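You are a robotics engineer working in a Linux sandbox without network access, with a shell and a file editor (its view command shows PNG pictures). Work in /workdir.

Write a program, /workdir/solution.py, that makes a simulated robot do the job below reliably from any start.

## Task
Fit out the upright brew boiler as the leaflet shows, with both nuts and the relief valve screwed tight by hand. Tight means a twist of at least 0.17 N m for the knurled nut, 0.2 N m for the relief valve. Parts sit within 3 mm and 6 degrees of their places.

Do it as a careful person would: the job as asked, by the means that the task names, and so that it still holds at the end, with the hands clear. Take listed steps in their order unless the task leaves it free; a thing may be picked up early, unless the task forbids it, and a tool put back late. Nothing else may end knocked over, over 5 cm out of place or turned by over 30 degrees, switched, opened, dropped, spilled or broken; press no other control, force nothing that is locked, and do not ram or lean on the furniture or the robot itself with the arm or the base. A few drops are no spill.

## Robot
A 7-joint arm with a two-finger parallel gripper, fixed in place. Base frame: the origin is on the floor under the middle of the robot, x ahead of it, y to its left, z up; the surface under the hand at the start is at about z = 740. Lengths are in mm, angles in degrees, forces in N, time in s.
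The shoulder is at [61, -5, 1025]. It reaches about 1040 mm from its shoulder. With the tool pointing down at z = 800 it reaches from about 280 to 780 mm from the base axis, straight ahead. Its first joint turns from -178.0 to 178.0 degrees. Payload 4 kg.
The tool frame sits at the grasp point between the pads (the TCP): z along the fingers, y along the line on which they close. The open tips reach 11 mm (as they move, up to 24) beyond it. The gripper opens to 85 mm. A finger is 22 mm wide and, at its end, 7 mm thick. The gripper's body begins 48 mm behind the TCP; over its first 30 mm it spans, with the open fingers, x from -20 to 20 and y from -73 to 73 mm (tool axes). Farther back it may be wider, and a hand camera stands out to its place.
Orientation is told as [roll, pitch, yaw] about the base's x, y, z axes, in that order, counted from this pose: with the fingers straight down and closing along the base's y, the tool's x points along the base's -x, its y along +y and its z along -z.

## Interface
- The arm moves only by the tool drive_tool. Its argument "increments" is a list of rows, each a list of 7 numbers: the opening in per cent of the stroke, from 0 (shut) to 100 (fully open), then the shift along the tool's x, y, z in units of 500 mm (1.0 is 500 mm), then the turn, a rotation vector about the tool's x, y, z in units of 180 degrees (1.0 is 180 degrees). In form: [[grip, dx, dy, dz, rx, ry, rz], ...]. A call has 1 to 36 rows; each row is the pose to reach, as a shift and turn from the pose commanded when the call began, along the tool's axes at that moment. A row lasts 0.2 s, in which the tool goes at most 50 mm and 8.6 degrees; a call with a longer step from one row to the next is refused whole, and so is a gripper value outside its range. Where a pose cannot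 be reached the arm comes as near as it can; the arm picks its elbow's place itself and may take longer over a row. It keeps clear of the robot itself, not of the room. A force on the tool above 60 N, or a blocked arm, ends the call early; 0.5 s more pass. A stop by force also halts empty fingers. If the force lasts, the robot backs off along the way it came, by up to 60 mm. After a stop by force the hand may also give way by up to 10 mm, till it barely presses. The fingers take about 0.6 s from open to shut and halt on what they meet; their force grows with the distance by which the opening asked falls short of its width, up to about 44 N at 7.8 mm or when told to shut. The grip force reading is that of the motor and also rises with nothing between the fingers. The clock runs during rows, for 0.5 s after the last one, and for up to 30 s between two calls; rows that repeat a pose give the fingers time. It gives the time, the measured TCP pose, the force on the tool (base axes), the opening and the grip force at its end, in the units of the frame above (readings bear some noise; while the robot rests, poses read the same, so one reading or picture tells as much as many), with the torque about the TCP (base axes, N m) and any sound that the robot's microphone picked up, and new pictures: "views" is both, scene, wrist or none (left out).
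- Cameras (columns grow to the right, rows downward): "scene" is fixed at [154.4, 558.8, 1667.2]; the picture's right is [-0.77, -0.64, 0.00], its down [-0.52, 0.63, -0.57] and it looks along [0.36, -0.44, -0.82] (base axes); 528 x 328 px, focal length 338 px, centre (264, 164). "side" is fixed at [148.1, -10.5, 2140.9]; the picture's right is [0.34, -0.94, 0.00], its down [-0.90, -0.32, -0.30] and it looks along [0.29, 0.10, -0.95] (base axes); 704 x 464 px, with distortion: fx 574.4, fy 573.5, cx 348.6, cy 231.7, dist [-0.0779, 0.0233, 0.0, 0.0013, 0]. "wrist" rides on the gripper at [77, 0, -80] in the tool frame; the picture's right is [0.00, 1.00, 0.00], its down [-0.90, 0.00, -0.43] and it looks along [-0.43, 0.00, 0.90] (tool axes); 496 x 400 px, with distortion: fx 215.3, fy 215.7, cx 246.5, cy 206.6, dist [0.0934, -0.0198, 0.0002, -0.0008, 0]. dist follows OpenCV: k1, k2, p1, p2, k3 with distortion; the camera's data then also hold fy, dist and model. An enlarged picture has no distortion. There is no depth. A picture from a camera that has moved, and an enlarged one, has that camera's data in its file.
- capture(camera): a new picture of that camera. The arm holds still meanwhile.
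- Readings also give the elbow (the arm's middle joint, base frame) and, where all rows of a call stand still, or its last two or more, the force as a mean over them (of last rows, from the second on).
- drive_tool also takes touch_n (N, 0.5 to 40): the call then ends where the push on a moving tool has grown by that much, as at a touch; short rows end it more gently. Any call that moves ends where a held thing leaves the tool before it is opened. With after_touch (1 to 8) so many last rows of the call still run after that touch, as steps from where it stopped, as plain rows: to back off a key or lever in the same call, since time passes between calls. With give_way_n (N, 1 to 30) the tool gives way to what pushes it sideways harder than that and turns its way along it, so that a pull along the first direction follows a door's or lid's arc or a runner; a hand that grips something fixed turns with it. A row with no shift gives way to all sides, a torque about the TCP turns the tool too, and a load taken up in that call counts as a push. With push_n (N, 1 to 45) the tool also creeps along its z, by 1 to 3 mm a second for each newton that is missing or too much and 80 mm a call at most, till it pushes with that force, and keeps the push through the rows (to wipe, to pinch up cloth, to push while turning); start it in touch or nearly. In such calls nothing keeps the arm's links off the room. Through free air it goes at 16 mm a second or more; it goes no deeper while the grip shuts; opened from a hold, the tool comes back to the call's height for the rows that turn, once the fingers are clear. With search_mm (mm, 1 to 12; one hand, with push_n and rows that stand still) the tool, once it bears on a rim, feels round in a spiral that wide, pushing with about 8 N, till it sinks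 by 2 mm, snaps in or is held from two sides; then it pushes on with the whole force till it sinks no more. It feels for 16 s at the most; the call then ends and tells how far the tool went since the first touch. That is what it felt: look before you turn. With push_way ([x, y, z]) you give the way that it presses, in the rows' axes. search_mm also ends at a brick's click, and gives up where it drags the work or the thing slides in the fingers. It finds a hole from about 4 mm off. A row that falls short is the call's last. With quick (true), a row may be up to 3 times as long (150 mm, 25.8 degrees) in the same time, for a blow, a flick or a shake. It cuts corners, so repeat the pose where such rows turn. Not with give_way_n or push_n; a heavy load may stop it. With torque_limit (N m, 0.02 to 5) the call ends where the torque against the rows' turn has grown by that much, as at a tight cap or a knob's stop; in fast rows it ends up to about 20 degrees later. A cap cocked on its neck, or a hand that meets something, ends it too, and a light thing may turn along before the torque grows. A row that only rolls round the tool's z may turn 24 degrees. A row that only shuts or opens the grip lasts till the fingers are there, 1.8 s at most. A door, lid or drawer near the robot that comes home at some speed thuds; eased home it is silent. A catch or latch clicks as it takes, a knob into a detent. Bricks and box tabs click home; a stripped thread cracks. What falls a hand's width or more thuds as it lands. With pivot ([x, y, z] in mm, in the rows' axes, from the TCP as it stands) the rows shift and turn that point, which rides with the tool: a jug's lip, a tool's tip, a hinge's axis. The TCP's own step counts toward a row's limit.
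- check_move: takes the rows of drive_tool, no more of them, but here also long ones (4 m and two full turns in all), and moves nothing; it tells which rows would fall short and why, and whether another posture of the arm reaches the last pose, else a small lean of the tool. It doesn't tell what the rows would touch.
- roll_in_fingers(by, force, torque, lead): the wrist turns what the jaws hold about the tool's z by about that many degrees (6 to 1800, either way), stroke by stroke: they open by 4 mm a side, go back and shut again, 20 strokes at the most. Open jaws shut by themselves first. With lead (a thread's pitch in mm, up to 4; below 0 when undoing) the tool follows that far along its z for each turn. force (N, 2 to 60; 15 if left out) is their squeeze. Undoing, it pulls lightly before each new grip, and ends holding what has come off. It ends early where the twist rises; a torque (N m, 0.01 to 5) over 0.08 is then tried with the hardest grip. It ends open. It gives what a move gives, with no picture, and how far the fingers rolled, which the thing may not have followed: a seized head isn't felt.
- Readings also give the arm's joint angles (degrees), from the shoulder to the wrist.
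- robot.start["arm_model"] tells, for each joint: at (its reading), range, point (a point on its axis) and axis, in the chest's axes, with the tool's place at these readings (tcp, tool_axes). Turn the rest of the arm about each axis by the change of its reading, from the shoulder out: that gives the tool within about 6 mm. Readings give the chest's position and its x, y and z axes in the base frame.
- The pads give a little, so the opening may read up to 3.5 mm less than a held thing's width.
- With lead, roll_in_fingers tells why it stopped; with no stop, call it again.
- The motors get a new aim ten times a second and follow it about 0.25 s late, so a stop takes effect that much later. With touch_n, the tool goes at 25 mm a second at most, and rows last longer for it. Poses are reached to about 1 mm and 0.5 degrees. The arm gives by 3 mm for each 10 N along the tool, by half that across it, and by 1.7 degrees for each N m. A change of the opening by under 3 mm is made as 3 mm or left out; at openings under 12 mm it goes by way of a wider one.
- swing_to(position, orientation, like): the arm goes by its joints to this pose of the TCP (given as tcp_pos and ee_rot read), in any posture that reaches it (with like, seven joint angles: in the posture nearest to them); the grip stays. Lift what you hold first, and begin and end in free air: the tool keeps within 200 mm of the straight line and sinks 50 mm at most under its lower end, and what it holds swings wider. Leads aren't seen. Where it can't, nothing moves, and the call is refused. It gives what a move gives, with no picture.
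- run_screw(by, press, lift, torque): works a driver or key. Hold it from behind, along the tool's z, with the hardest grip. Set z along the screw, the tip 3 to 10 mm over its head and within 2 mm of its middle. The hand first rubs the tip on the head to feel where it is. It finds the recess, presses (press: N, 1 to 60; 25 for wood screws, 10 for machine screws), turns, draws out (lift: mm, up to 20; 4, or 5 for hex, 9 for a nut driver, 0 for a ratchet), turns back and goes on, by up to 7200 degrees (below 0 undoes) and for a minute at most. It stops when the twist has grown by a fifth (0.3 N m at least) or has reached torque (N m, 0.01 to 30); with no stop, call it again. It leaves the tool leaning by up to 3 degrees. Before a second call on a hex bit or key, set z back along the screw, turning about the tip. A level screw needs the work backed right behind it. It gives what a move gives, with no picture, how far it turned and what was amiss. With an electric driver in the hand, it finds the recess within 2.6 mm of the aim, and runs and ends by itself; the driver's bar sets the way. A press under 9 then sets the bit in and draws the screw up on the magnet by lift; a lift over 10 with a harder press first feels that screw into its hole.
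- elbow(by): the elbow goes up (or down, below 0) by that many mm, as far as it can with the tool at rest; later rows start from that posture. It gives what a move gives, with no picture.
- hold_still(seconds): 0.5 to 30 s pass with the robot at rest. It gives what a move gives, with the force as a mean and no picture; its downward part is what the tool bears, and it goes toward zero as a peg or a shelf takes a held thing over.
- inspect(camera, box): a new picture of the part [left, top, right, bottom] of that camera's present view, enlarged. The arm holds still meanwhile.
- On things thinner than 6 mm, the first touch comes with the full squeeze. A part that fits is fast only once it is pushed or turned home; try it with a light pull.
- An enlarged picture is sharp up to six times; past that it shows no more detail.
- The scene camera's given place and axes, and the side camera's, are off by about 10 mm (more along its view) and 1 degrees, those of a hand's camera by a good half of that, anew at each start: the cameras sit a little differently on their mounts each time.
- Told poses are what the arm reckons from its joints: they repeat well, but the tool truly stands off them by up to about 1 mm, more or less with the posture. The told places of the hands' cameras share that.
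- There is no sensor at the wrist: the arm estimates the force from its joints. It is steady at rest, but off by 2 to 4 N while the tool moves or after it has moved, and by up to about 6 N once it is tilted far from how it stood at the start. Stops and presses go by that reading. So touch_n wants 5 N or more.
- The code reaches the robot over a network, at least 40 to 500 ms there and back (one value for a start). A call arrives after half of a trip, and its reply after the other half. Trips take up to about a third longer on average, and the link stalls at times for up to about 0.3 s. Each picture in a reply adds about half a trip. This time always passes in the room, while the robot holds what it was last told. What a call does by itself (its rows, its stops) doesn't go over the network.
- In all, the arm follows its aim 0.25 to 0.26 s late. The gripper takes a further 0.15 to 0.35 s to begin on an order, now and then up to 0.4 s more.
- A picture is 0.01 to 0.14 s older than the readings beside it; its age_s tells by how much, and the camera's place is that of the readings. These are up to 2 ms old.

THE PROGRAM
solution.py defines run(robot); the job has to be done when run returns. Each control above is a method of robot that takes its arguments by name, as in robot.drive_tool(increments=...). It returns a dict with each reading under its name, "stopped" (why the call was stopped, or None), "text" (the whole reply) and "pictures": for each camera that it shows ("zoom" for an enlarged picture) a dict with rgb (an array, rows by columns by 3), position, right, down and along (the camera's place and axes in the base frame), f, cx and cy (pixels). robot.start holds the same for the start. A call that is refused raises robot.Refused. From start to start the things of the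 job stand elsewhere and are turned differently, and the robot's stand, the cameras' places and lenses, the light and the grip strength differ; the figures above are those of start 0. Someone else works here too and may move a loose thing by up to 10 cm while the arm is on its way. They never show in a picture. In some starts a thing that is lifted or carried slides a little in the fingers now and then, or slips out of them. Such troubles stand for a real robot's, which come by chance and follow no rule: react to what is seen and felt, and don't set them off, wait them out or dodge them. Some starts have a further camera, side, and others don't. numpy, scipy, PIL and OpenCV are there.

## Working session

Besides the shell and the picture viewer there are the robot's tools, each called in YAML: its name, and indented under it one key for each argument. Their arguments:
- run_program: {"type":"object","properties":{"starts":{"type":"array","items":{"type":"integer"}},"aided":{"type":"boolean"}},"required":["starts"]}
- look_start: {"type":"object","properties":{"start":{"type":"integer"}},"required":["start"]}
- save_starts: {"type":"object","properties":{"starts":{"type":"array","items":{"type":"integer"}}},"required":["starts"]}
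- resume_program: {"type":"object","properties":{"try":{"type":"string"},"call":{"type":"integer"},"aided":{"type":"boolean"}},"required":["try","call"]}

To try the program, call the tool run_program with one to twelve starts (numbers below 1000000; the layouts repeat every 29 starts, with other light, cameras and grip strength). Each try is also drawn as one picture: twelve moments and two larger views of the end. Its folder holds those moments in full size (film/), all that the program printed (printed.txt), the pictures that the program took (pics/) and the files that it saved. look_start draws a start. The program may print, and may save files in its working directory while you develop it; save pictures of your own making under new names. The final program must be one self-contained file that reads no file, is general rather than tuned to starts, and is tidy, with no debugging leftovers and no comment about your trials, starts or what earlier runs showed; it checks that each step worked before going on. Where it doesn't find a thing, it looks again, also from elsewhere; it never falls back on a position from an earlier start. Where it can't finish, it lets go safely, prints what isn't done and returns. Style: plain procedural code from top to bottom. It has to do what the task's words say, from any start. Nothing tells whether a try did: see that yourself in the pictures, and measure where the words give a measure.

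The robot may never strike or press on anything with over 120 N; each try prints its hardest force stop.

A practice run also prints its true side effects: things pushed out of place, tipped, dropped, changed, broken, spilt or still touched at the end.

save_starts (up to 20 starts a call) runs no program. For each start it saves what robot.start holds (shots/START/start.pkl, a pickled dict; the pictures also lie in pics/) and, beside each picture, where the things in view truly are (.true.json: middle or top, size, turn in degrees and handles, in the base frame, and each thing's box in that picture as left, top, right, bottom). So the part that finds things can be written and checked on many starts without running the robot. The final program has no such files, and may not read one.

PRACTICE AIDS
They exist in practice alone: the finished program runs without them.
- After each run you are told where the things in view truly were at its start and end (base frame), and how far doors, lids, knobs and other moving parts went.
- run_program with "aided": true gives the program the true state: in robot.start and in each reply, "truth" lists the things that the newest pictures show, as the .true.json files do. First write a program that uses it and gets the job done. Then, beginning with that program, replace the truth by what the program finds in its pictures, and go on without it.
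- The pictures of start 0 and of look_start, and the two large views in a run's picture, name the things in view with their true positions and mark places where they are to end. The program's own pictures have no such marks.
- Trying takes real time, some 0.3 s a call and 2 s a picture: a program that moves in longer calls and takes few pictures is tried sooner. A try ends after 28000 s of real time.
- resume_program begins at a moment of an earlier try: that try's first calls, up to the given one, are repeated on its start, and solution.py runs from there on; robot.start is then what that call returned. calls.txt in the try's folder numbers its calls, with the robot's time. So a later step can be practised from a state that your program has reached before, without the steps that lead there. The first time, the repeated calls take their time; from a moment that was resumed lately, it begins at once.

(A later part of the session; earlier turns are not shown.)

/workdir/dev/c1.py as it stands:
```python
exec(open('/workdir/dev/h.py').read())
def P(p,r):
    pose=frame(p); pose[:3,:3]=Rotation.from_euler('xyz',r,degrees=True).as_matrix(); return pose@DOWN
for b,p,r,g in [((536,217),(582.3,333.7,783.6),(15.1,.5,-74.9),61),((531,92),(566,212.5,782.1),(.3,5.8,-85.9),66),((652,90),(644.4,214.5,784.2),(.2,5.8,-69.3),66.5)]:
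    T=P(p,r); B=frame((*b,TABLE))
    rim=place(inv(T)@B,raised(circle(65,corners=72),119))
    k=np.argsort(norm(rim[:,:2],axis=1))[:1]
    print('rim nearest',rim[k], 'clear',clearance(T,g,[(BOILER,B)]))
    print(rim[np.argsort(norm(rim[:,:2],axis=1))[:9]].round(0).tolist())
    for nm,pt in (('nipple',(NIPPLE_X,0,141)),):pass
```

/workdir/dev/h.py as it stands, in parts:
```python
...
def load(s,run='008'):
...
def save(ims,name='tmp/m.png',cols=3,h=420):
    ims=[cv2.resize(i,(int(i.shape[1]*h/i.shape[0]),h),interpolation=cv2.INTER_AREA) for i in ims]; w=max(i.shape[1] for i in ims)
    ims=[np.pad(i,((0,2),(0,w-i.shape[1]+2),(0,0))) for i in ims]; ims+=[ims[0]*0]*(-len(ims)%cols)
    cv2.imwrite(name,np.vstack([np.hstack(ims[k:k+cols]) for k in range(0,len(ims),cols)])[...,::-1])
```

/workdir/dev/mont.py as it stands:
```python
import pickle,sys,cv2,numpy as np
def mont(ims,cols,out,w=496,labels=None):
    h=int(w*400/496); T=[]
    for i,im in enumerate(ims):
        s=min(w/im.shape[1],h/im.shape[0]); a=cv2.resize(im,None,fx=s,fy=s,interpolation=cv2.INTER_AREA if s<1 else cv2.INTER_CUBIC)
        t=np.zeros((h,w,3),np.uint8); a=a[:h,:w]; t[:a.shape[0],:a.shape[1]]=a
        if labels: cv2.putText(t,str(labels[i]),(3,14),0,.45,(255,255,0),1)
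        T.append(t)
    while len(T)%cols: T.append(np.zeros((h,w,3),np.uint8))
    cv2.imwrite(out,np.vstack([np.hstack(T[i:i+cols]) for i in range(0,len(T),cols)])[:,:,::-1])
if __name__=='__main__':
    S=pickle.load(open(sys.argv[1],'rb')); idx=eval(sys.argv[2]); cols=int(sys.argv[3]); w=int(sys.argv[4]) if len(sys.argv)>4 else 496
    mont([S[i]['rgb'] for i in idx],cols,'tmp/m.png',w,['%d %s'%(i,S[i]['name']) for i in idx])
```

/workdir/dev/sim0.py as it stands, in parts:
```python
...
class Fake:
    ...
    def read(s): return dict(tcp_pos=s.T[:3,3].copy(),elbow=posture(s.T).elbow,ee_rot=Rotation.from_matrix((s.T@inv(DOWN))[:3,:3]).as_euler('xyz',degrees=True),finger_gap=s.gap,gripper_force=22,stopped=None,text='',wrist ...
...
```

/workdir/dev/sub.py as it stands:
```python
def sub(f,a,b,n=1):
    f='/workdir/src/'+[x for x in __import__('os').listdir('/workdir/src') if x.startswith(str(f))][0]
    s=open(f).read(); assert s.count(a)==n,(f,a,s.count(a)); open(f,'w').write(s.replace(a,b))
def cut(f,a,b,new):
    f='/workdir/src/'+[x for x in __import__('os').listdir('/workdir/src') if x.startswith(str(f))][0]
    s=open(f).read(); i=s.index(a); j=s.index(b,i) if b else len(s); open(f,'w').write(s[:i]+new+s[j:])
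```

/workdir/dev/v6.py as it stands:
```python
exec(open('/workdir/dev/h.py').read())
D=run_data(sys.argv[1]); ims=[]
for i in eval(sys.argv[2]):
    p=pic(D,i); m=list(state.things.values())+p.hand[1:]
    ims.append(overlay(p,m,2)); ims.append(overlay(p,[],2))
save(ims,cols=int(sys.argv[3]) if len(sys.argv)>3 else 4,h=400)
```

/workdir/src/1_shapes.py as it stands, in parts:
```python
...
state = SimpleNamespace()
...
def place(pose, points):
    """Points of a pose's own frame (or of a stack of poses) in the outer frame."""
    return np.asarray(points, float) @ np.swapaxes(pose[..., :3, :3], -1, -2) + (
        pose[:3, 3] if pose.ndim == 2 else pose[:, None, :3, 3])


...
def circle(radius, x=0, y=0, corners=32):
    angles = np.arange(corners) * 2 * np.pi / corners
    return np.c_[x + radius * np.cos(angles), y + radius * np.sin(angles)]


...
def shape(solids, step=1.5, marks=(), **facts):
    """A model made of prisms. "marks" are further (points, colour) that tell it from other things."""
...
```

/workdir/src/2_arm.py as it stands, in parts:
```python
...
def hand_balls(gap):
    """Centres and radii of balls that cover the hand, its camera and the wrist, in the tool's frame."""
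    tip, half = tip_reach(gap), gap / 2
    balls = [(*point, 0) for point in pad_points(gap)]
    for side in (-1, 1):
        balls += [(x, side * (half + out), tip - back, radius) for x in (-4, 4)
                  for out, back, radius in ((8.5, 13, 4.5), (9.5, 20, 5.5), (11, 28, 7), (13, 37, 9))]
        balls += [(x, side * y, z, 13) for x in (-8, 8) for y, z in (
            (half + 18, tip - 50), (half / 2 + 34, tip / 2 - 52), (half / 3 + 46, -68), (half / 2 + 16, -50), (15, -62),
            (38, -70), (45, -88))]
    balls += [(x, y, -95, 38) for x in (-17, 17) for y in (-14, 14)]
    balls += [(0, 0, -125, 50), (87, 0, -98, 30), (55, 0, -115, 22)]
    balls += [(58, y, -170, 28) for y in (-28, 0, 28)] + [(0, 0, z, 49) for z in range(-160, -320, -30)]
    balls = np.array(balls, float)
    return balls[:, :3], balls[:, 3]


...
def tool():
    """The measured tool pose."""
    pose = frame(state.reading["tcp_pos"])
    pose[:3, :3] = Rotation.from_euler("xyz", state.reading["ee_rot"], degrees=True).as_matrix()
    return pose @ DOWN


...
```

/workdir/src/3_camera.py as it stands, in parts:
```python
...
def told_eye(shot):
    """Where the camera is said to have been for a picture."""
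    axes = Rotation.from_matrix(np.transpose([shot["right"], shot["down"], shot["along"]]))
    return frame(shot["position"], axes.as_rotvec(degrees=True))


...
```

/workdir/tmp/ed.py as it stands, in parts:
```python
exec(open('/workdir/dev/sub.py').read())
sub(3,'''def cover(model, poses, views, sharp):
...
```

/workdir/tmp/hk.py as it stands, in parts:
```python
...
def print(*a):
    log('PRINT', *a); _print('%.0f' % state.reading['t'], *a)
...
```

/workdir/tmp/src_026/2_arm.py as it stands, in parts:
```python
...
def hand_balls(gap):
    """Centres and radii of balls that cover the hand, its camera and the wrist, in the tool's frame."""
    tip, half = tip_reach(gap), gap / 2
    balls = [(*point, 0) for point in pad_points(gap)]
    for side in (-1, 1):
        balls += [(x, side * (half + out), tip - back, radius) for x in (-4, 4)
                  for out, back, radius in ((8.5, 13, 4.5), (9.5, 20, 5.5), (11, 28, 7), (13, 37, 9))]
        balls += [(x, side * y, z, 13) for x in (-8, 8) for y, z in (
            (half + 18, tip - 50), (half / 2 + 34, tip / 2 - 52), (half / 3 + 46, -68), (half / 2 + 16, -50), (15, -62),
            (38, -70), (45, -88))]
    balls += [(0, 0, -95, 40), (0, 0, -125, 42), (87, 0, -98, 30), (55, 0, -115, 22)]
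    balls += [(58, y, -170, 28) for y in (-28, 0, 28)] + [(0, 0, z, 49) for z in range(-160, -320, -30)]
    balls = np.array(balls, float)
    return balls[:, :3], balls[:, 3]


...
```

View /workdir/tmp/m.png

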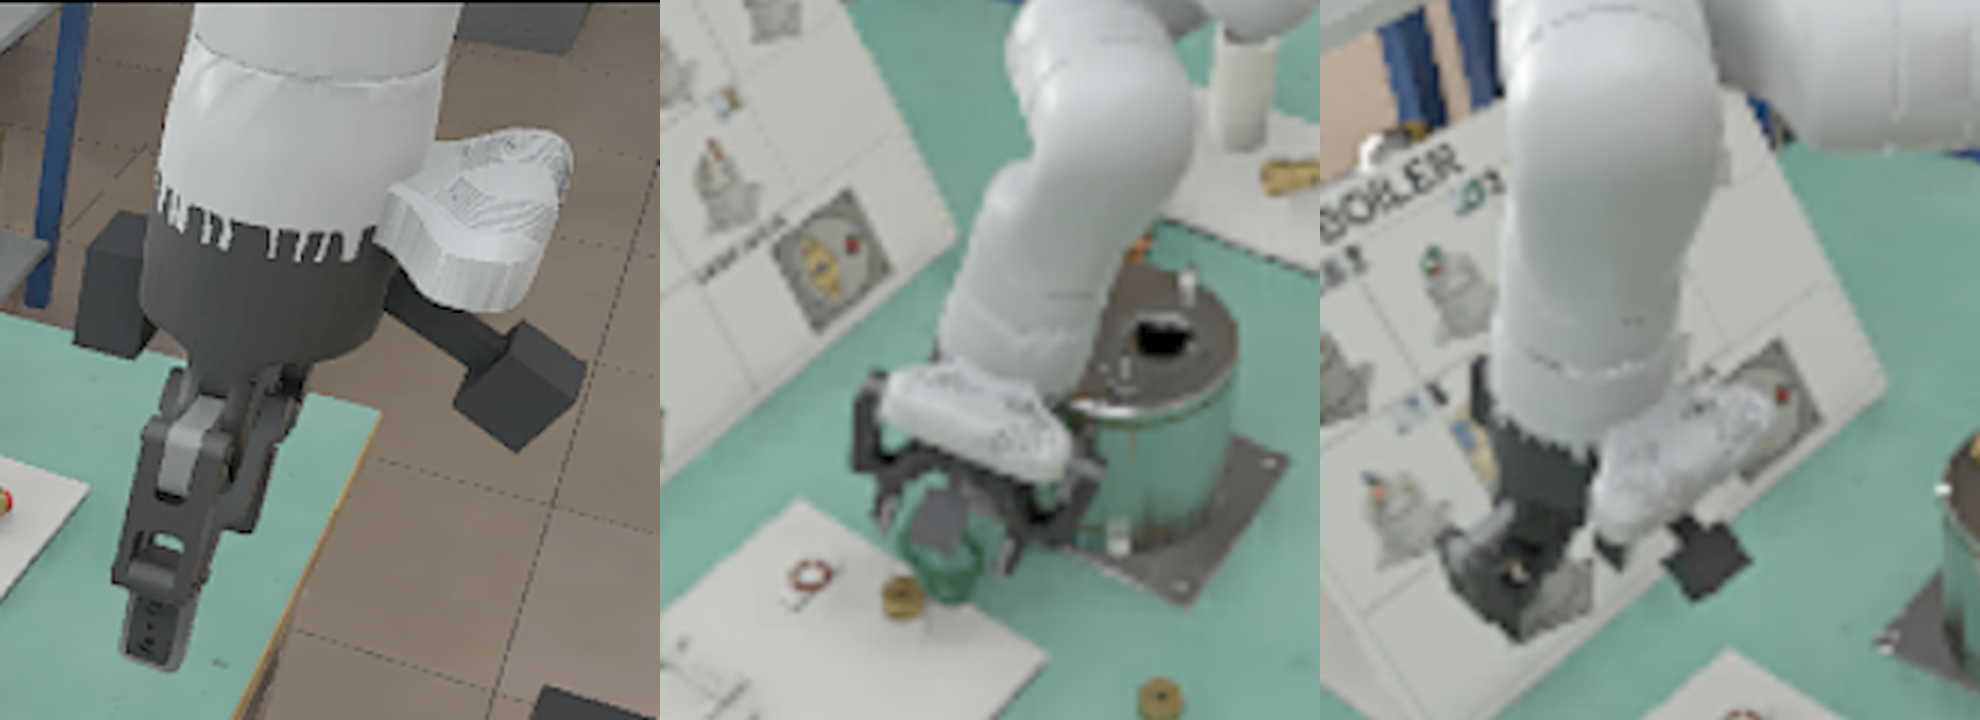

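```bash
cd /workdir && python3 - <<'E'
exec(open('/workdir/dev/sub.py').read())
sub(2,"""balls += [(x, y, -95, 38) for x in (-17, 17) for y in (-14, 14)]
    balls += [(0, 0, -125, 50), (87, 0, -98, 30), (55, 0, -115, 22)]""",
"""balls += [(0, 0, -95, 40), (0, 0, -125, 42), (87, 0, -98, 30), (55, 0, -115, 22)]
    balls += [(x, y, z, 13) for x in (-40, -53) for y in (-11, 11) for z in (-90, -106, -122)]""")
E
cat > dev/c4.py <<'E'
exec(open('/workdir/dev/h.py').read())
ims=[]
for s in range(20):
    S=pickle.load(open('/workdir/shots/%d/start.pkl'%s,'rb')); state.reading=S; T=tool(); c,r=hand_balls(85)
    for cam in ('scene',):
        p=S['pictures'][cam]; E=told_eye(p); px=lambda P:(lambda l:l[:,:2]/l[:,2:]*p['f']+(p['cx'],p['cy']))(place(inv(E),P))
        m=px(place(T,[(0,0,-80)]))[0]; H,W=p['rgb'].shape[:2]
        if not(40<m[0]<W-40 and 40<m[1]<H-40): continue
        k=5; im=cv2.resize((255*(np.asarray(p['rgb'])/255)**.6).astype(np.uint8),None,fx=k,fy=k,interpolation=cv2.INTER_CUBIC)
        for u,rad,d,cc in zip(px(place(T,c)),r,place(inv(E),place(T,c))[:,2],c):
            if rad>12 and cc[2]>-200: cv2.circle(im,tuple((u*k).astype(int)),int(rad*p['f']/d*k),(255,0,255) if cc[0]<-30 else (0,255,255),1)
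        x,y=(m*k).astype(int); im=np.pad(im,((300,300),(300,300),(0,0)))[y:y+600,x:x+600]; ims.append(im)
print(len(ims)); save(ims[:8],cols=4,h=480)
E
OPENBLAS_NUM_THREADS=1 python3 dev/c4.py; OPENBLAS_NUM_THREADS=1 python3 dev/c1.py | grep clear
```

```text
11
rim nearest [[-43.71 -21.29 -84.24]] clear -5.838718687551591
rim nearest [[-48.21 -21.83 -82.31]] clear -6.557337294697185
rim nearest [[-50.49 -13.64 -80.36]] clear -4.655401224637242
```

View /workdir/tmp/m.png

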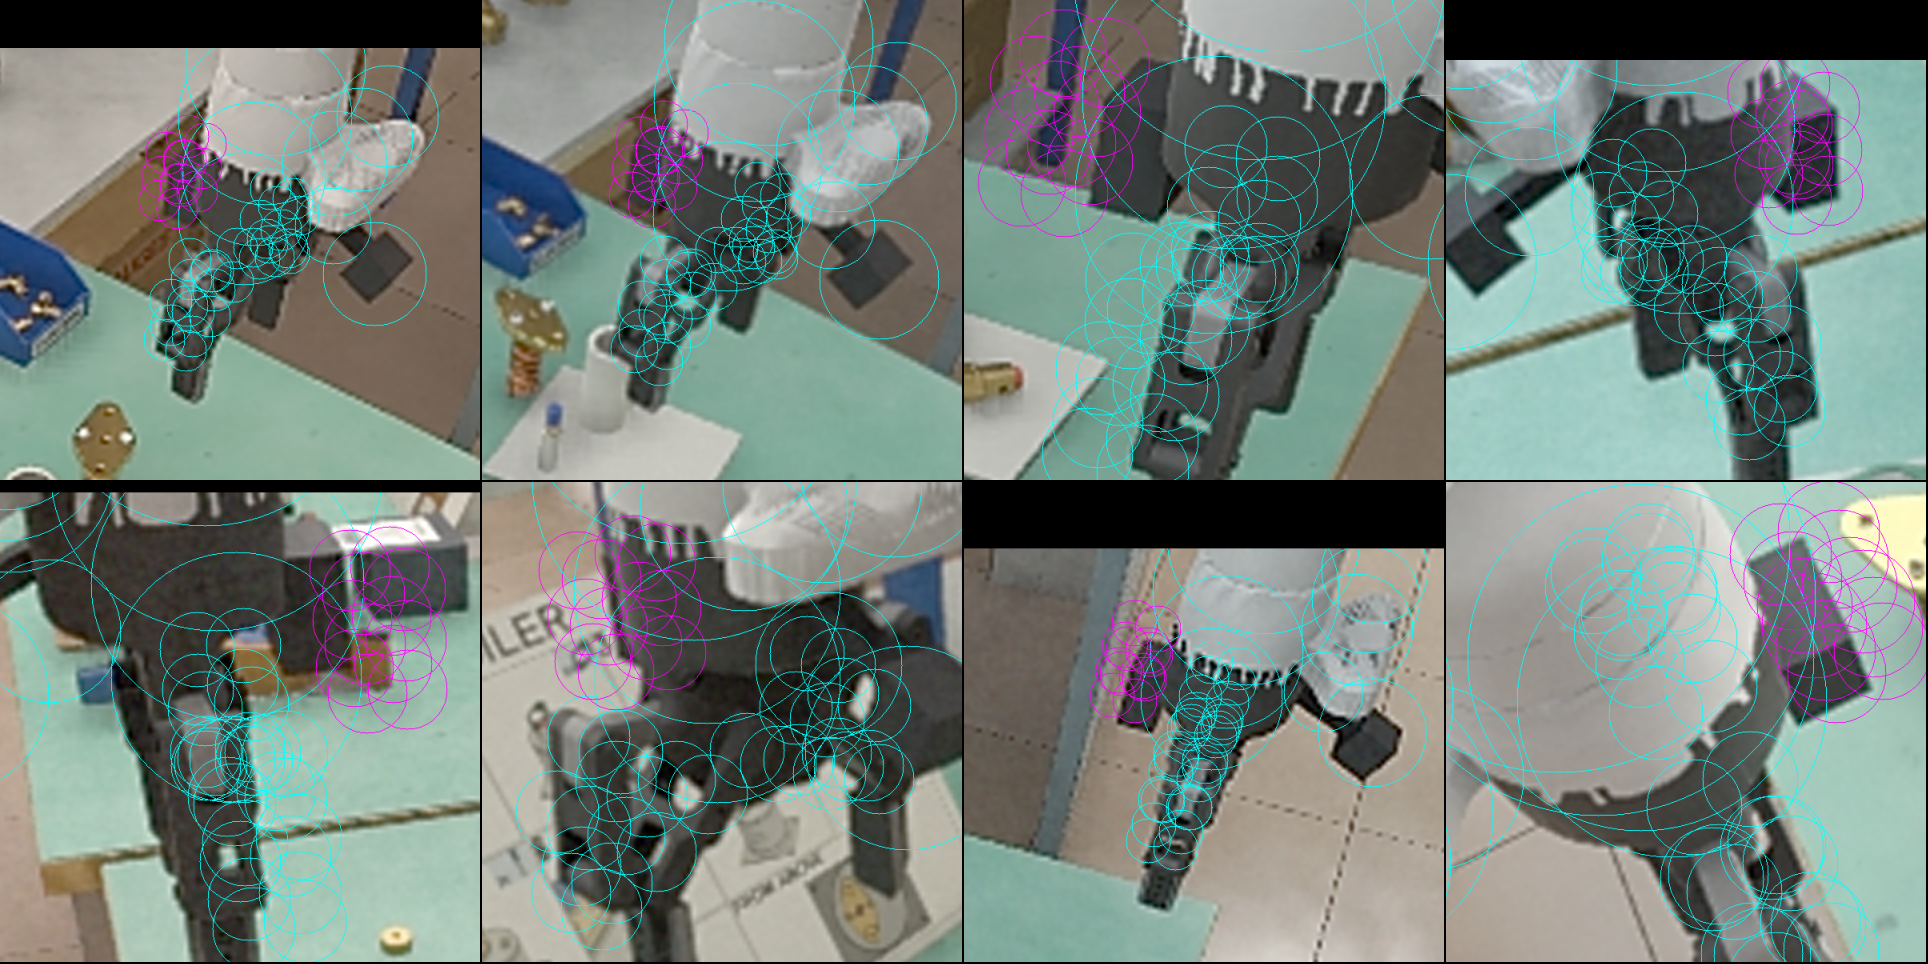

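```bash
cd /workdir && python3 - <<'E'
exec(open('/workdir/dev/sub.py').read())
sub(2,"    balls += [(x, y, z, 13) for x in (-40, -53) for y in (-11, 11) for z in (-90, -106, -122)]",
"    balls += [(-46, y, z, 14) for y in (-14, 0, 14) for z in (-91, -112)]")
E
OPENBLAS_NUM_THREADS=1 python3 dev/c1.py | grep clear
for s in 6 12 0; do echo "== $s"; grep -E "PRINT" runs/030_start$s/log.txt | cut -c1-150; done
```

```text
rim nearest [[-43.71 -21.29 -84.24]] clear -5.984685998594095
rim nearest [[-48.21 -21.83 -82.31]] clear -3.8984846471097114
rim nearest [[-50.49 -13.64 -80.36]] clear -2.7145647241805353
== 6
 180.5 #95 PRINT gasket True
 216.9 #116 PRINT heating element True
 300.3 #156   PRINT Trouble with the thermostat probe: the thermostat probe cannot be got at.
 379.5 #183   PRINT Trouble with the thermostat probe: the thermostat probe cannot be got at.
 457.9 #212   PRINT Trouble with the thermostat probe: the thermostat probe cannot be got at.
 535.2 #241   PRINT Trouble with the thermostat probe: the thermostat probe cannot be got at.
 535.2 #241 PRINT thermostat probe False
 645.8 #290   PRINT Trouble with the copper washer: stopped in row 1: the held thing left the tool; the commanded pose is now the measured one.
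 735.9 #338 PRINT copper washer True
 750.2 #348 PRINT setup trouble first nut the fingers did not close on the first nut
 754.1 #352   PRINT Trouble with the first nut: the first nut is no longer where it was.
 835.9 #397 PRINT first nut True
1064.8 #517 PRINT relief valve True
== 12
 173.6 #82   PRINT Trouble with the gasket: the fingers met something on the way to the gasket.
 242.1 #116   PRINT Trouble with the gasket: the fingers met something on the way to the gasket.
 310.0 #151   PRINT Trouble with the gasket: the fingers met something on the way to the gasket.
 378.2 #184   PRINT Trouble with the gasket: the part left the fingers.
 378.2 #184 PRINT gasket False
 420.7 #210   PRINT Trouble with the heating element: the heating element is not seen in its place.
 484.2 #244   PRINT Trouble with the heating element: the part left the fingers.
 546.0 #279   PRINT Trouble with the heating element: the boiler is no longer where it was.
 608.5 #312   PRINT Trouble with the heating element: the heating element is not seen in its place.
 608.5 #312 PRINT heating element False
 730.3 #378 PRINT thermostat probe True
 852.0 #440   PRINT Trouble with the copper washer: the copper washer is no longer where it was.
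 956.0 #488   PRINT Trouble with the copper washer: the copper washer is no longer where it was.
1059.6 #536   PRINT Trouble with the copper washer: the copper washer is no longer where it was.
1160.4 #584   PRINT Trouble with the copper washer: the copper washer is no longer where it was.
1160.4 #584 PRINT copper washer False
1268.3 #643 PRINT first nut True
1500.3 #766 PRINT relief valve True
== 0
 167.6 #82   PRINT Trouble with the gasket: the fingers did not close on the gasket.
 230.5 #115   PRINT Trouble with the gasket: the fingers did not close on the gasket.
 296.6 #149   PRINT Trouble with the gasket: the fingers did not close on the gasket.
 358.8 #181   PRINT Trouble with the gasket: stopped in row 1: the held thing left the tool; the commanded pose is now the measured one.
 358.8 #181 PRINT gasket False
 402.0 #204   PRINT Trouble with the heating element: the heating element is not seen in its place.
 489.4 #255   PRINT Trouble with the heating element: the heating element is not seen in its place.
 589.6 #309   PRINT Trouble with the heating element: the heating element is not seen in its place.
 669.3 #353   PRINT Trouble with the heating element: the heating element is not seen in its place.
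 669.3 #353 PRINT heating element False
1152.5 #531   PRINT Trouble with the thermostat probe: the thermostat probe is no longer where it was.
1408.2 #625   PRINT Trouble with the thermostat probe: the thermostat probe is no longer where it was.
1473.1 #654   PRINT Trouble with the thermostat probe: the thermostat probe is no longer where it was.
```

```bash
cd /workdir && g(){ grep -B$3 -m1 "$2" runs/$1/log.txt | sed -E 's/ cpu.*//; s/ T \[[^]]*\]//; s/ q \[[^]]*\]//; s/the force on.*/TOUCH/; s/ +/ /g' | cut -c1-200; echo; }; g 030_start6 "copper washer: stopped in row 1" 12; g 030_start6 "cannot be got at" 22; g 030_start12 "washer is no longer" 22;  g 030_start0 "probe is no longer" 22
```

```text
 631.6 #282 snap 101
 631.6 #283 . drive n=6 g=85.0 -> [667.4, 166.7, 835.0] [-0.2, 14.9, 75.1] gap 85.2 F [-0.2, -1.2, 1.3] 
 633.8 #284 snap 102
 633.8 #284 < locate copper washer [661.9 142.8 741.1] yaw -10.7 tilt 0.0 sure 0.78 truth [([662.0, 143.0, 741.0], 90.0, 0)]
 633.8 #284 < plan_grasp copper washer parking None slant 15 goal [660.3 139.8 766.7] spare 7 flat 1
 633.8 #284 > pick copper washer
 633.8 #285 . drive n=1 g=31.0 -> [667.3, 166.8, 834.5] [-0.1, 15.0, 75.1] gap 31.2 F [0.0, -0.8, 1.3] 
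 637.1 #286 . drive n=3 g=31.0 -> [663.8, 145.9, 792.4] [-0.2, 15.1, 64.1] gap 31.2 F [-1.0, 0.2, 0.0] 
 638.4 #287 . drive n=2 g=31.0 -> [662.1, 143.9, 784.0] [0.3, 14.9, 64.3] gap 31.2 F [-0.5, -0.8, -0.4] 
 639.5 #288 . drive n=13 g=31.0 {'touch_n': 8} -> [660.2, 139.1, 765.7] [-0.1, 15.1, 64.2] gap 31.2 F [-0.5, -0.8, 0.5] stopped in row 13: TOUCH
 643.0 #289 . drive n=1 g=31.0 -> [660.3, 139.2, 765.7] [-0.2, 15.0, 64.2] gap 31.2 F [-0.6, -0.9, 1.7] 
 643.9 #290 . drive n=1 g=21.0 -> [661.5, 139.9, 767.9] [-0.1, 15.1, 64.2] gap 21.6 F [-1.3, -2.2, 1.6] stopped in row 1: the held thing left the tool; the commanded pose is now the measured one 
 645.8 #290 PRINT Trouble with the copper washer: stopped in row 1: the held thing left the tool; the commanded pose is now the measured one.

 273.2 #152 < locate first nut [494.4 295.2 754. ] yaw 3.8 tilt 0.0 sure 0.75 truth [([495.0, 295.0, 754.0], -177.0, 0), ([606.0, 138.0, 746.0], -39.0, 0)]
 273.2 #152 < locate copper washer [615.9 252.5 757.1] yaw 0.5 tilt 0.0 sure 0.88 truth [([616.0, 252.0, 757.0], -88.0, 0)]
 273.2 #152 < survey 
 boiler [710.8 19.5 815.6] yaw 2.1 tilt 0.2
 gasket [688.7 18.5 867.3] yaw -177.9 tilt 0.2
 heating element [688.7 18.6 837. ] yaw 2.1 tilt 0.2
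 board 1 [ 735.7 -169.2 790. ] yaw -87.7 tilt 0.0
 board 2 [574.1 291.7 748. ] yaw -88.0 tilt 0.0
 leaflet [977.9 144.3 871.4] yaw -98.0 tilt 55.0
 thermostat probe [ 825.5 -175.4 754.6] yaw -43.4 tilt 103.1
 relief valve [ 736.5 -264.8 757.5] yaw 52.6 tilt 79.1
 first nut [605.9 137.5 746. ] yaw -9.8 tilt 0.0
 second nut [494.4 295.2 754. ] yaw 3.8 tilt 0.0
 copper washer [615.9 252.5 757.1] yaw 0.5 tilt 0.0
 cam [ 3.7 -0.2 12.4] [0.14, 0.34, -0.58]
 273.2 #152 < plan_grasp NONE
 273.2 #153 . drive n=11 g=85.0 -> [724.0, -244.6, 875.2] [0.1, 0.2, 167.4] gap 85.2 F [1.6, 0.4, -0.9] 
 298.5 #154 snap 51
 298.5 #155 . drive n=4 g=85.0 -> [749.6, -157.9, 875.4] [-0.1, 0.0, 167.1] gap 85.2 F [-0.9, -0.2, -0.2] 
 300.3 #156 snap 52
 300.3 #156 < locate thermostat probe [ 831.1 -170.6 750.8] yaw -69.9 tilt 97.0 sure 0.60 truth [([831.0, -171.0, 751.0], -111.0, 97)]
 300.3 #156 < plan_grasp NONE
 300.3 #156 PRINT Trouble with the thermostat probe: the thermostat probe cannot be got at.

 828.5 #436 < locate first nut [520. 459.3 746. ] yaw 4.0 tilt 0.0 sure 0.84 truth [([519.0, 458.0, 746.0], 46.0, 0), ([413.0, 251.0, 746.0], 120.0, 0)]
 828.5 #436 < locate copper washer [564.7 209.1 741.1] yaw -13.1 tilt 0.0 sure 0.26 truth [([564.0, 208.0, 741.0], -73.0, 0)]
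 828.5 #436 < survey 
 boiler [524. 87.5 814.9] yaw -64.0 tilt 0.2
 thermostat probe [513.9 107.8 863.8] yaw 11.5 tilt 0.0
 board 1 [ 564.3 -195.3 790. ] yaw -79.2 tilt 0.0
 board 2 [561.8 310.9 748. ] yaw -89.9 tilt 0.0
 leaflet [869.9 0.2 871.4] yaw -96.0 tilt 55.0
 bin 1 [ 856. -409.6 772.5] yaw 0.0 tilt 0.0
 bin 4 [1044.3 -377.5 772.5] yaw 0.0 tilt 0.0
 gasket [563.7 215.2 749.5] yaw 24.4 tilt 0.0
 relief valve [449.5 -59.8 752.4] yaw 30.0 tilt 91.5
 first nut [413.7 252.2 746. ] yaw -5.7 tilt 0.0
 second nut [520. 459.3 746. ] yaw 4.0 tilt 0.0
 copper washer [564.7 209.1 741.1] yaw -13.1 tilt 0.0
 cam [ 0.6 -0.7 1. ] [-0.14, 0.6, -0.14]
 828.5 #436 < plan_grasp copper washer parking None slant 15 goal [565.6 205.9 766.7] spare 7 flat 1
 828.5 #437 . drive n=31 g=85.0 -> [535.1, 315.5, 810.4] [0.0, 15.1, 106.8] gap 85.2 F [-0.7, 1.0, 2.1] 
 850.3 #438 snap 150
 850.3 #439 . drive n=4 g=85.0 -> [557.2, 233.0, 835.2] [-0.1, 15.0, 106.8] gap 85.2 F [-3.0, 1.3, -0.7] 
 852.0 #440 snap 151
 852.0 #440 < locate copper washer [564.5 208.7 741.1] yaw -6.2 tilt 0.0 sure 0.21 truth [([564.0, 208.0, 741.0], -73.0, 0)]
 852.0 #440 PRINT Trouble with the copper washer: the copper washer is no longer where it was.

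1119.3 #527 < locate first nut [392.5 312.7 746. ] yaw 7.6 tilt 0.0 sure 0.76 truth [([351.0, 418.0, 746.0], 62.0, 0), ([393.0, 314.0, 746.0], 101.0, 0)]
1119.3 #527 < locate copper washer [590.7 381.1 757.1] yaw -3.1 tilt 0.0 sure 0.83 truth [([591.0, 382.0, 757.0], -77.0, 0)]
1119.3 #527 < survey 
 boiler [586.2 164.8 815.3] yaw 20.2 tilt 0.2
 board 1 [542.2 410.7 747.9] yaw -76.5 tilt 0.0
 board 2 [586. -67.4 789.8] yaw -86.4 tilt 0.0
 leaflet [861.9 164. 871.4] yaw -90.0 tilt 55.0
 bin 1 [ 848.3 -380.8 772.5] yaw 0.0 tilt 0.0
 heating element [565.9 158.2 833.1] yaw 19.3 tilt 0.0
 gasket [658.7 321.5 748.3] yaw 39.7 tilt 0.0
 thermostat probe [636.6 -21.4 756.7] yaw -178.4 tilt 89.0
 relief valve [585.6 -0.5 760.3] yaw 130.1 tilt 92.7
 first nut [350.7 417.3 746. ] yaw 147.7 tilt 0.0
 second nut [392.5 312.7 746. ] yaw 7.6 tilt 0.0
 copper washer [590.7 381.1 757.1] yaw -3.1 tilt 0.0
 cam [-3.4 -5.4 11.3] [-0.05, -0.4, 0.21]
1119.3 #527 < plan_grasp NONE
1119.3 #528 . drive n=13 g=85.0 -> [547.1, -17.5, 876.7] [0.1, 0.0, 178.0] gap 84.7 F [0.4, 0.1, -0.5] 
1150.8 #529 snap 183
1150.8 #530 . drive n=4 g=85.0 -> [636.7, -21.6, 877.4] [0.0, 0.0, 177.9] gap 84.7 F [0.9, -0.1, 0.7] 
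1152.5 #531 snap 184
1152.5 #531 < locate thermostat probe [642.9 -23.3 759.1] yaw -150.0 tilt 89.0 sure 0.21 truth [([619.0, 23.0, 755.0], -13.0, 89)]
1152.5 #531 PRINT Trouble with the thermostat probe: the thermostat probe is no longer where it was.
```

```bash
cd /workdir && OPENBLAS_NUM_THREADS=1 python3 dev/v6.py 030_start0 "[183,184]" 4; grep "locate thermostat" runs/030_start0/log.txt | cut -c1-170
```

```text
  67.5 #33   < locate thermostat probe [627.9 -14.5 794.9] yaw 25.6 tilt 0.0 sure 0.45 truth [([628.0, -14.0, 787.0], -86.0, 0)] cpu 0.8
 138.9 #73       < locate thermostat probe [628.1 -14.2 793.9] yaw 19.1 tilt 0.0 sure 0.43 truth [([628.0, -14.0, 787.0], -86.0, 0)] cpu 0.9
 201.5 #105     < locate thermostat probe [627.7 -14.6 794.9] yaw 14.3 tilt 0.0 sure 0.42 truth [([628.0, -14.0, 787.0], -86.0, 0)] cpu 0.8
 268.8 #140     < locate thermostat probe [628.  -14.8 793.4] yaw -27.3 tilt 0.0 sure 0.46 truth [([628.0, -14.0, 787.0], -86.0, 0)] cpu 0.8
 329.9 #172     < locate thermostat probe [627.9 -14.5 784.7] yaw 32.5 tilt 0.0 sure 0.49 truth [([628.0, -14.0, 787.0], -86.0, 0)] cpu 0.8
 433.5 #227     < locate thermostat probe [628.  -14.4 794.1] yaw 72.2 tilt 0.0 sure 0.43 truth [([628.0, -14.0, 787.0], -86.0, 0)] cpu 0.7
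 527.1 #280     < locate thermostat probe [628.  -14.4 787.3] yaw 39.9 tilt 0.0 sure 0.47 truth [([628.0, -14.0, 787.0], -86.0, 0)] cpu 0.6
 622.2 #332     < locate thermostat probe [628.1 -14.5 784.3] yaw 32.9 tilt 0.0 sure 0.47 truth [([628.0, -14.0, 787.0], -86.0, 0)] cpu 0.8
 676.5 #359   < locate thermostat probe [628.  -14.7 786.1] yaw 34.5 tilt 0.0 sure 0.66 truth [([628.0, -14.0, 787.0], -86.0, 0)] cpu 0.5
 728.8 #393       < locate thermostat probe [616.7  22.4 754.9] yaw -73.3 tilt 89.0 sure 0.36 truth [([619.0, 23.0, 755.0], -13.0, 89)] cpu 1.0
 763.4 #397     < locate thermostat probe [618.   22.4 755.5] yaw -51.1 tilt 89.0 sure 0.55 truth [([619.0, 23.0, 755.0], -13.0, 89)] cpu 0.6
 829.8 #427       < locate thermostat probe [616.2  22.2 755. ] yaw -73.8 tilt 89.0 sure 0.33 truth [([619.0, 23.0, 755.0], -13.0, 89)] cpu 0.9
 861.7 #431     < locate thermostat probe [617.9  22.4 754.7] yaw -74.3 tilt 89.0 sure 0.51 truth [([619.0, 23.0, 755.0], -13.0, 89)] cpu 0.5
 924.4 #460       < locate thermostat probe [617.8  20.7 751.5] yaw -66.1 tilt 76.8 sure 0.35 truth [([619.0, 23.0, 755.0], -13.0, 89)] cpu 1.0
 958.0 #464     < locate thermostat probe [618.2  22.6 754.6] yaw -71.0 tilt 89.0 sure 0.53 truth [([619.0, 23.0, 755.0], -13.0, 89)] cpu 0.5
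1023.5 #494       < locate thermostat probe [619.   22.  754.9] yaw -67.4 tilt 89.0 sure 0.39 truth [([619.0, 23.0, 755.0], -13.0, 89)] cpu 1.0
1059.5 #500     < locate thermostat probe [618.1  22.5 754.6] yaw -70.9 tilt 89.0 sure 0.53 truth [([619.0, 23.0, 755.0], -13.0, 89)] cpu 0.5
1119.3 #527       < locate thermostat probe [636.6 -21.4 756.7] yaw -178.4 tilt 89.0 sure 0.36 truth [([619.0, 23.0, 755.0], -13.0, 89)] cpu 0.8
1152.5 #531     < locate thermostat probe [642.9 -23.3 759.1] yaw -150.0 tilt 89.0 sure 0.21 truth [([619.0, 23.0, 755.0], -13.0, 89)] cpu 0.6
1187.4 #556     < locate thermostat probe [617.7  20.7 751.9] yaw -64.7 tilt 78.2 sure 0.32 truth [([619.0, 23.0, 755.0], -13.0, 89)] cpu 0.9
1219.8 #560     < locate thermostat probe [618.4  22.5 754.7] yaw -130.0 tilt 89.0 sure 0.52 truth [([619.0, 23.0, 755.0], -13.0, 89)] cpu 0.5
1285.6 #590       < locate thermostat probe [616.7  22.8 754.9] yaw -73.3 tilt 89.0 sure 0.37 truth [([619.0, 23.0, 755.0], -13.0, 89)] cpu 0.8
1315.1 #594     < locate thermostat probe [618.3  22.4 755.5] yaw -110.0 tilt 89.0 sure 0.54 truth [([619.0, 23.0, 755.0], -13.0, 89)] cpu 0.5
1375.9 #621       < locate thermostat probe [597.9   0.2 755.1] yaw -7.9 tilt 89.0 sure 0.36 truth [([615.0, 14.0, 755.0], -11.0, 89)] cpu 1.7
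1408.2 #625     < locate thermostat probe [598.2   4.7 760.8] yaw 16.4 tilt 94.4 sure 0.28 truth [([615.0, 14.0, 755.0], -11.0, 89)] cpu 0.4
1443.7 #650     < locate thermostat probe [598.1   0.7 754.6] yaw 3.3 tilt 89.0 sure 0.34 truth [([615.0, 14.0, 755.0], -11.0, 89)] cpu 1.5
1473.1 #654     < locate thermostat probe [598.6   5.1 758.2] yaw 15.5 tilt 89.0 sure 0.28 truth [([615.0, 14.0, 755.0], -11.0, 89)] cpu 0.4
1503.4 #677     < locate thermostat probe [614.6  13.8 754.4] yaw -128.3 tilt 89.0 sure 0.36 truth [([615.0, 14.0, 755.0], -11.0, 89)] cpu 0.9
1535.7 #681     < locate thermostat probe [613.7  14.5 754.8] yaw -128.9 tilt 89.0 sure 0.52 truth [([615.0, 14.0, 755.0], -11.0, 89)] cpu 0.5
1597.1 #708       < locate thermostat probe [616.2  10.8 755.3] yaw -62.5 tilt 89.0 sure 0.34 truth [([614.0, 12.0, 755.0], -10.0, 89)] cpu 1.5
1626.6 #712     < locate thermostat probe [613.5  11.5 754.7] yaw -68.5 tilt 89.0 sure 0.53 truth [([614.0, 12.0, 755.0], -10.0, 89)] cpu 0.4
1688.9 #741       < locate thermostat probe [617.5   3.9 755.5] yaw -100.3 tilt 89.0 sure 0.30 truth [([610.0, 5.0, 755.0], -4.0, 89)] cpu 0.8
1730.3 #762       < locate thermostat probe [605.1   5.6 755.3] yaw -68.7 tilt 89.0 sure 0.29 truth [([610.0, 5.0, 755.0], -4.0, 89)] cpu 0.8
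1759.6 #766     < locate thermostat probe [608.8   5.1 754.8] yaw -60.4 tilt 89.0 sure 0.51 truth [([610.0, 5.0, 755.0], -4.0, 89)] cpu 0.4
1829.3 #794       < locate thermostat probe [611.    6.9 752. ] yaw -66.1 tilt 78.9 sure 0.38 truth [([610.0, 9.0, 755.0], -8.0, 89)] cpu 0.6
1858.8 #798     < locate thermostat probe [608.4   8.3 754.6] yaw -66.8 tilt 89.0 sure 0.50 truth [([610.0, 9.0, 755.0], -8.0, 89)] cpu 0.5
1922.8 #828       < locate thermostat probe [600.4  -1.3 754.5] yaw -118.7 tilt 89.0 sure 0.45 truth [([601.0, -1.0, 755.0], 0.0, 89)] cpu 1.3
1952.9 #832     < locate thermostat probe [600.8  -1.4 754.6] yaw -119.0 tilt 89.0 sure 0.57 truth [([601.0, -1.0, 755.0], 0.0, 89)] cpu 0.5
```

View /workdir/tmp/m.png

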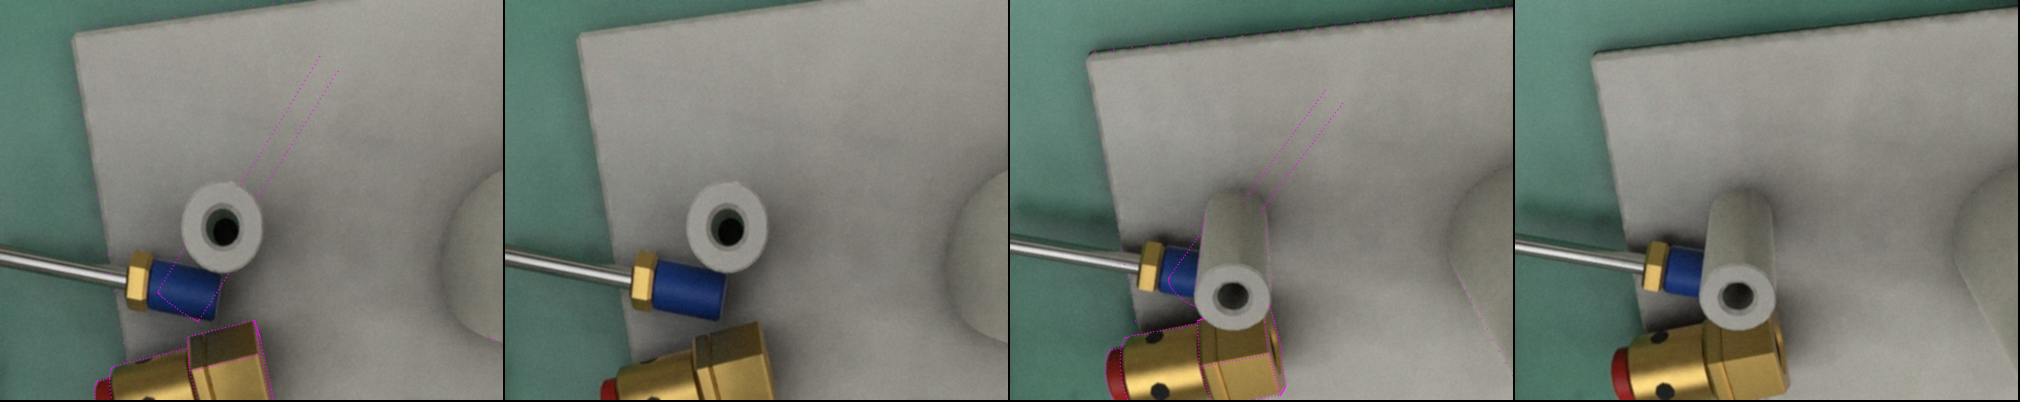

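```bash
cd /workdir && sed -n '/763.4 #397/,/830.* #427/p' runs/030_start0/log.txt | grep -vE "snap" | sed -E 's/ cpu.*//; s/ q \[[^]]*\]//; s/the force on.*/TOUCH/; s/ +/ /g' | cut -c1-200 | head -14;  sed -n '/861.7 #431/,/924.4 #460/p' runs/030_start0/log.txt | grep -vE "snap" | sed -E 's/ cpu.*//; s/ q \[[^]]*\]//; s/the force on.*/TOUCH/; s/ +/ /g' | cut -c1-200 | head -14
```

```text
 763.4 #397 < locate thermostat probe [618. 22.4 755.5] yaw -51.1 tilt 89.0 sure 0.55 truth [([619.0, 23.0, 755.0], -13.0, 89)]
 763.4 #397 < plan_grasp NONE
 763.4 #398 . drive n=1 g=0.0 -> [616.7, 22.0, 876.3] [0.0, 0.2, -177.6] gap 0.0 F [0.4, 0.6, 0.2] T [-0.07, 0.27, -0.15] 
 784.0 #399 . drive n=8 g=0.0 -> [651.4, 76.0, 813.4] [19.2, -5.3, 149.2] gap 0.0 F [-0.4, 1.9, -0.4] T [-0.29, 0.08, 0.01] 
 787.5 #400 . drive n=3 g=0.0 -> [647.1, 70.7, 796.5] [19.4, -4.9, 149.2] gap 0.0 F [0.5, 2.6, 0.4] T [-0.33, 0.11, 0.01] 
 788.7 #401 . drive n=2 g=0.0 -> [646.9, 70.8, 795.1] [19.4, -4.9, 149.2] gap 0.0 F [0.7, 2.8, 0.4] T [-0.33, 0.2, 0.02] 
 789.7 #402 . drive n=5 g=0.0 {'touch_n': 8} -> [643.1, 67.5, 782.6] [19.0, -5.4, 148.8] gap 0.0 F [1.8, 2.0, 6.2] T [0.11, 0.3, -0.08] 
 791.3 #403 . drive n=15 g=0.0 {'touch_n': 12} -> [637.3, 58.3, 782.5] [18.9, -5.5, 148.8] gap 0.0 F [-0.4, 1.6, 1.2] T [-0.27, 0.07, 0.04] stopped in row 7: TOUCH
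 793.3 #404 . drive n=6 g=0.0 -> [656.0, 76.7, 853.2] [19.1, -5.5, 148.8] gap 0.0 F [0.8, -0.6, 1.9] T [0.24, 0.06, -0.09] 
 795.2 #404 > survey thermostat probe
 795.2 #405 . drive n=1 g=85.0 -> [656.2, 76.7, 853.4] [19.0, -5.4, 148.8] gap 85.1 F [0.7, -0.7, 2.1] T [0.24, 0.05, -0.09] 
 796.8 #406 . drive n=26 g=85.0 -> [489.8, -220.5, 1070.7] [0.2, -0.1, -83.9] gap 85.1 F [-0.4, 0.9, 0.7] T [-0.15, -0.04, -0.1] 
 802.7 #408 . drive n=6 g=85.0 -> [490.5, -49.3, 1069.9] [-0.5, -0.1, -77.4] gap 85.1 F [0.4, 0.5, 1.9] T [0.08, 0.16, -0.13] 
 804.7 #410 . drive n=6 g=85.0 -> [489.8, 119.9, 1070.5] [0.3, 0.2, -69.9] gap 85.1 F [0.8, 2.7, -0.5] T [-0.26, 0.06, 0.05] 
 861.7 #431 < locate thermostat probe [617.9 22.4 754.7] yaw -74.3 tilt 89.0 sure 0.51 truth [([619.0, 23.0, 755.0], -13.0, 89)]
 861.7 #431 < plan_grasp NONE
 861.7 #432 . drive n=1 g=0.0 -> [616.6, 21.8, 875.1] [0.2, -0.3, -178.0] gap 0.0 F [0.3, 1.4, -1.0] T [-0.18, 0.11, -0.1] 
 880.6 #433 . drive n=8 g=0.0 -> [650.9, 76.3, 814.6] [19.3, -5.0, 149.2] gap 0.0 F [0.4, -0.6, 1.0] T [0.03, -0.03, -0.02] 
 883.9 #434 . drive n=3 g=0.0 -> [647.1, 70.0, 794.9] [19.3, -5.0, 149.2] gap 0.0 F [-0.8, 0.4, 1.3] T [0.04, -0.02, 0.08] 
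 885.1 #435 . drive n=2 g=0.0 -> [646.5, 70.8, 796.3] [19.2, -5.0, 149.2] gap 0.0 F [-0.7, 0.6, 0.7] T [-0.02, 0.1, 0.04] 
 886.2 #436 . drive n=5 g=0.0 {'touch_n': 8} -> [643.3, 68.1, 782.7] [19.1, -5.4, 149.3] gap 0.0 F [0.2, 0.2, 2.2] T [-0.03, -0.12, -0.05] stopped in row 5: TOUCH
 888.2 #437 . drive n=2 g=0.0 {'touch_n': 8} -> [643.4, 67.3, 782.9] [19.3, -5.1, 148.8] gap 0.0 F [-0.4, 1.9, 6.9] T [-0.01, 0.03, -0.01] 
 889.4 #438 . drive n=15 g=0.0 {'touch_n': 12} -> [638.5, 58.0, 782.6] [19.5, -5.4, 148.5] gap 0.0 F [-1.3, 0.2, 0.5] T [0.04, -0.05, 0.03] stopped in row 7: TOUCH
 891.3 #439 . drive n=6 g=0.0 -> [656.7, 76.9, 854.0] [19.6, -5.3, 148.5] gap 0.0 F [1.6, 0.8, -1.7] T [-0.09, 0.41, -0.04] 
 893.2 #439 > survey thermostat probe
 893.2 #440 . drive n=1 g=85.0 -> [657.4, 76.4, 853.3] [19.6, -5.3, 148.5] gap 85.1 F [1.0, 0.2, -2.1] T [-0.16, 0.42, 0.02] 
 894.8 #441 . drive n=26 g=85.0 -> [490.4, -220.2, 1070.1] [0.0, -0.1, -83.8] gap 85.1 F [0.8, -0.5, 2.3] T [0.1, 0.3, -0.08] 
 900.7 #443 . drive n=6 g=85.0 -> [490.2, -49.4, 1070.6] [0.0, 0.2, -77.4] gap 85.1 F [0.3, -1.8, 1.0] T [0.29, 0.08, 0.02] 
```

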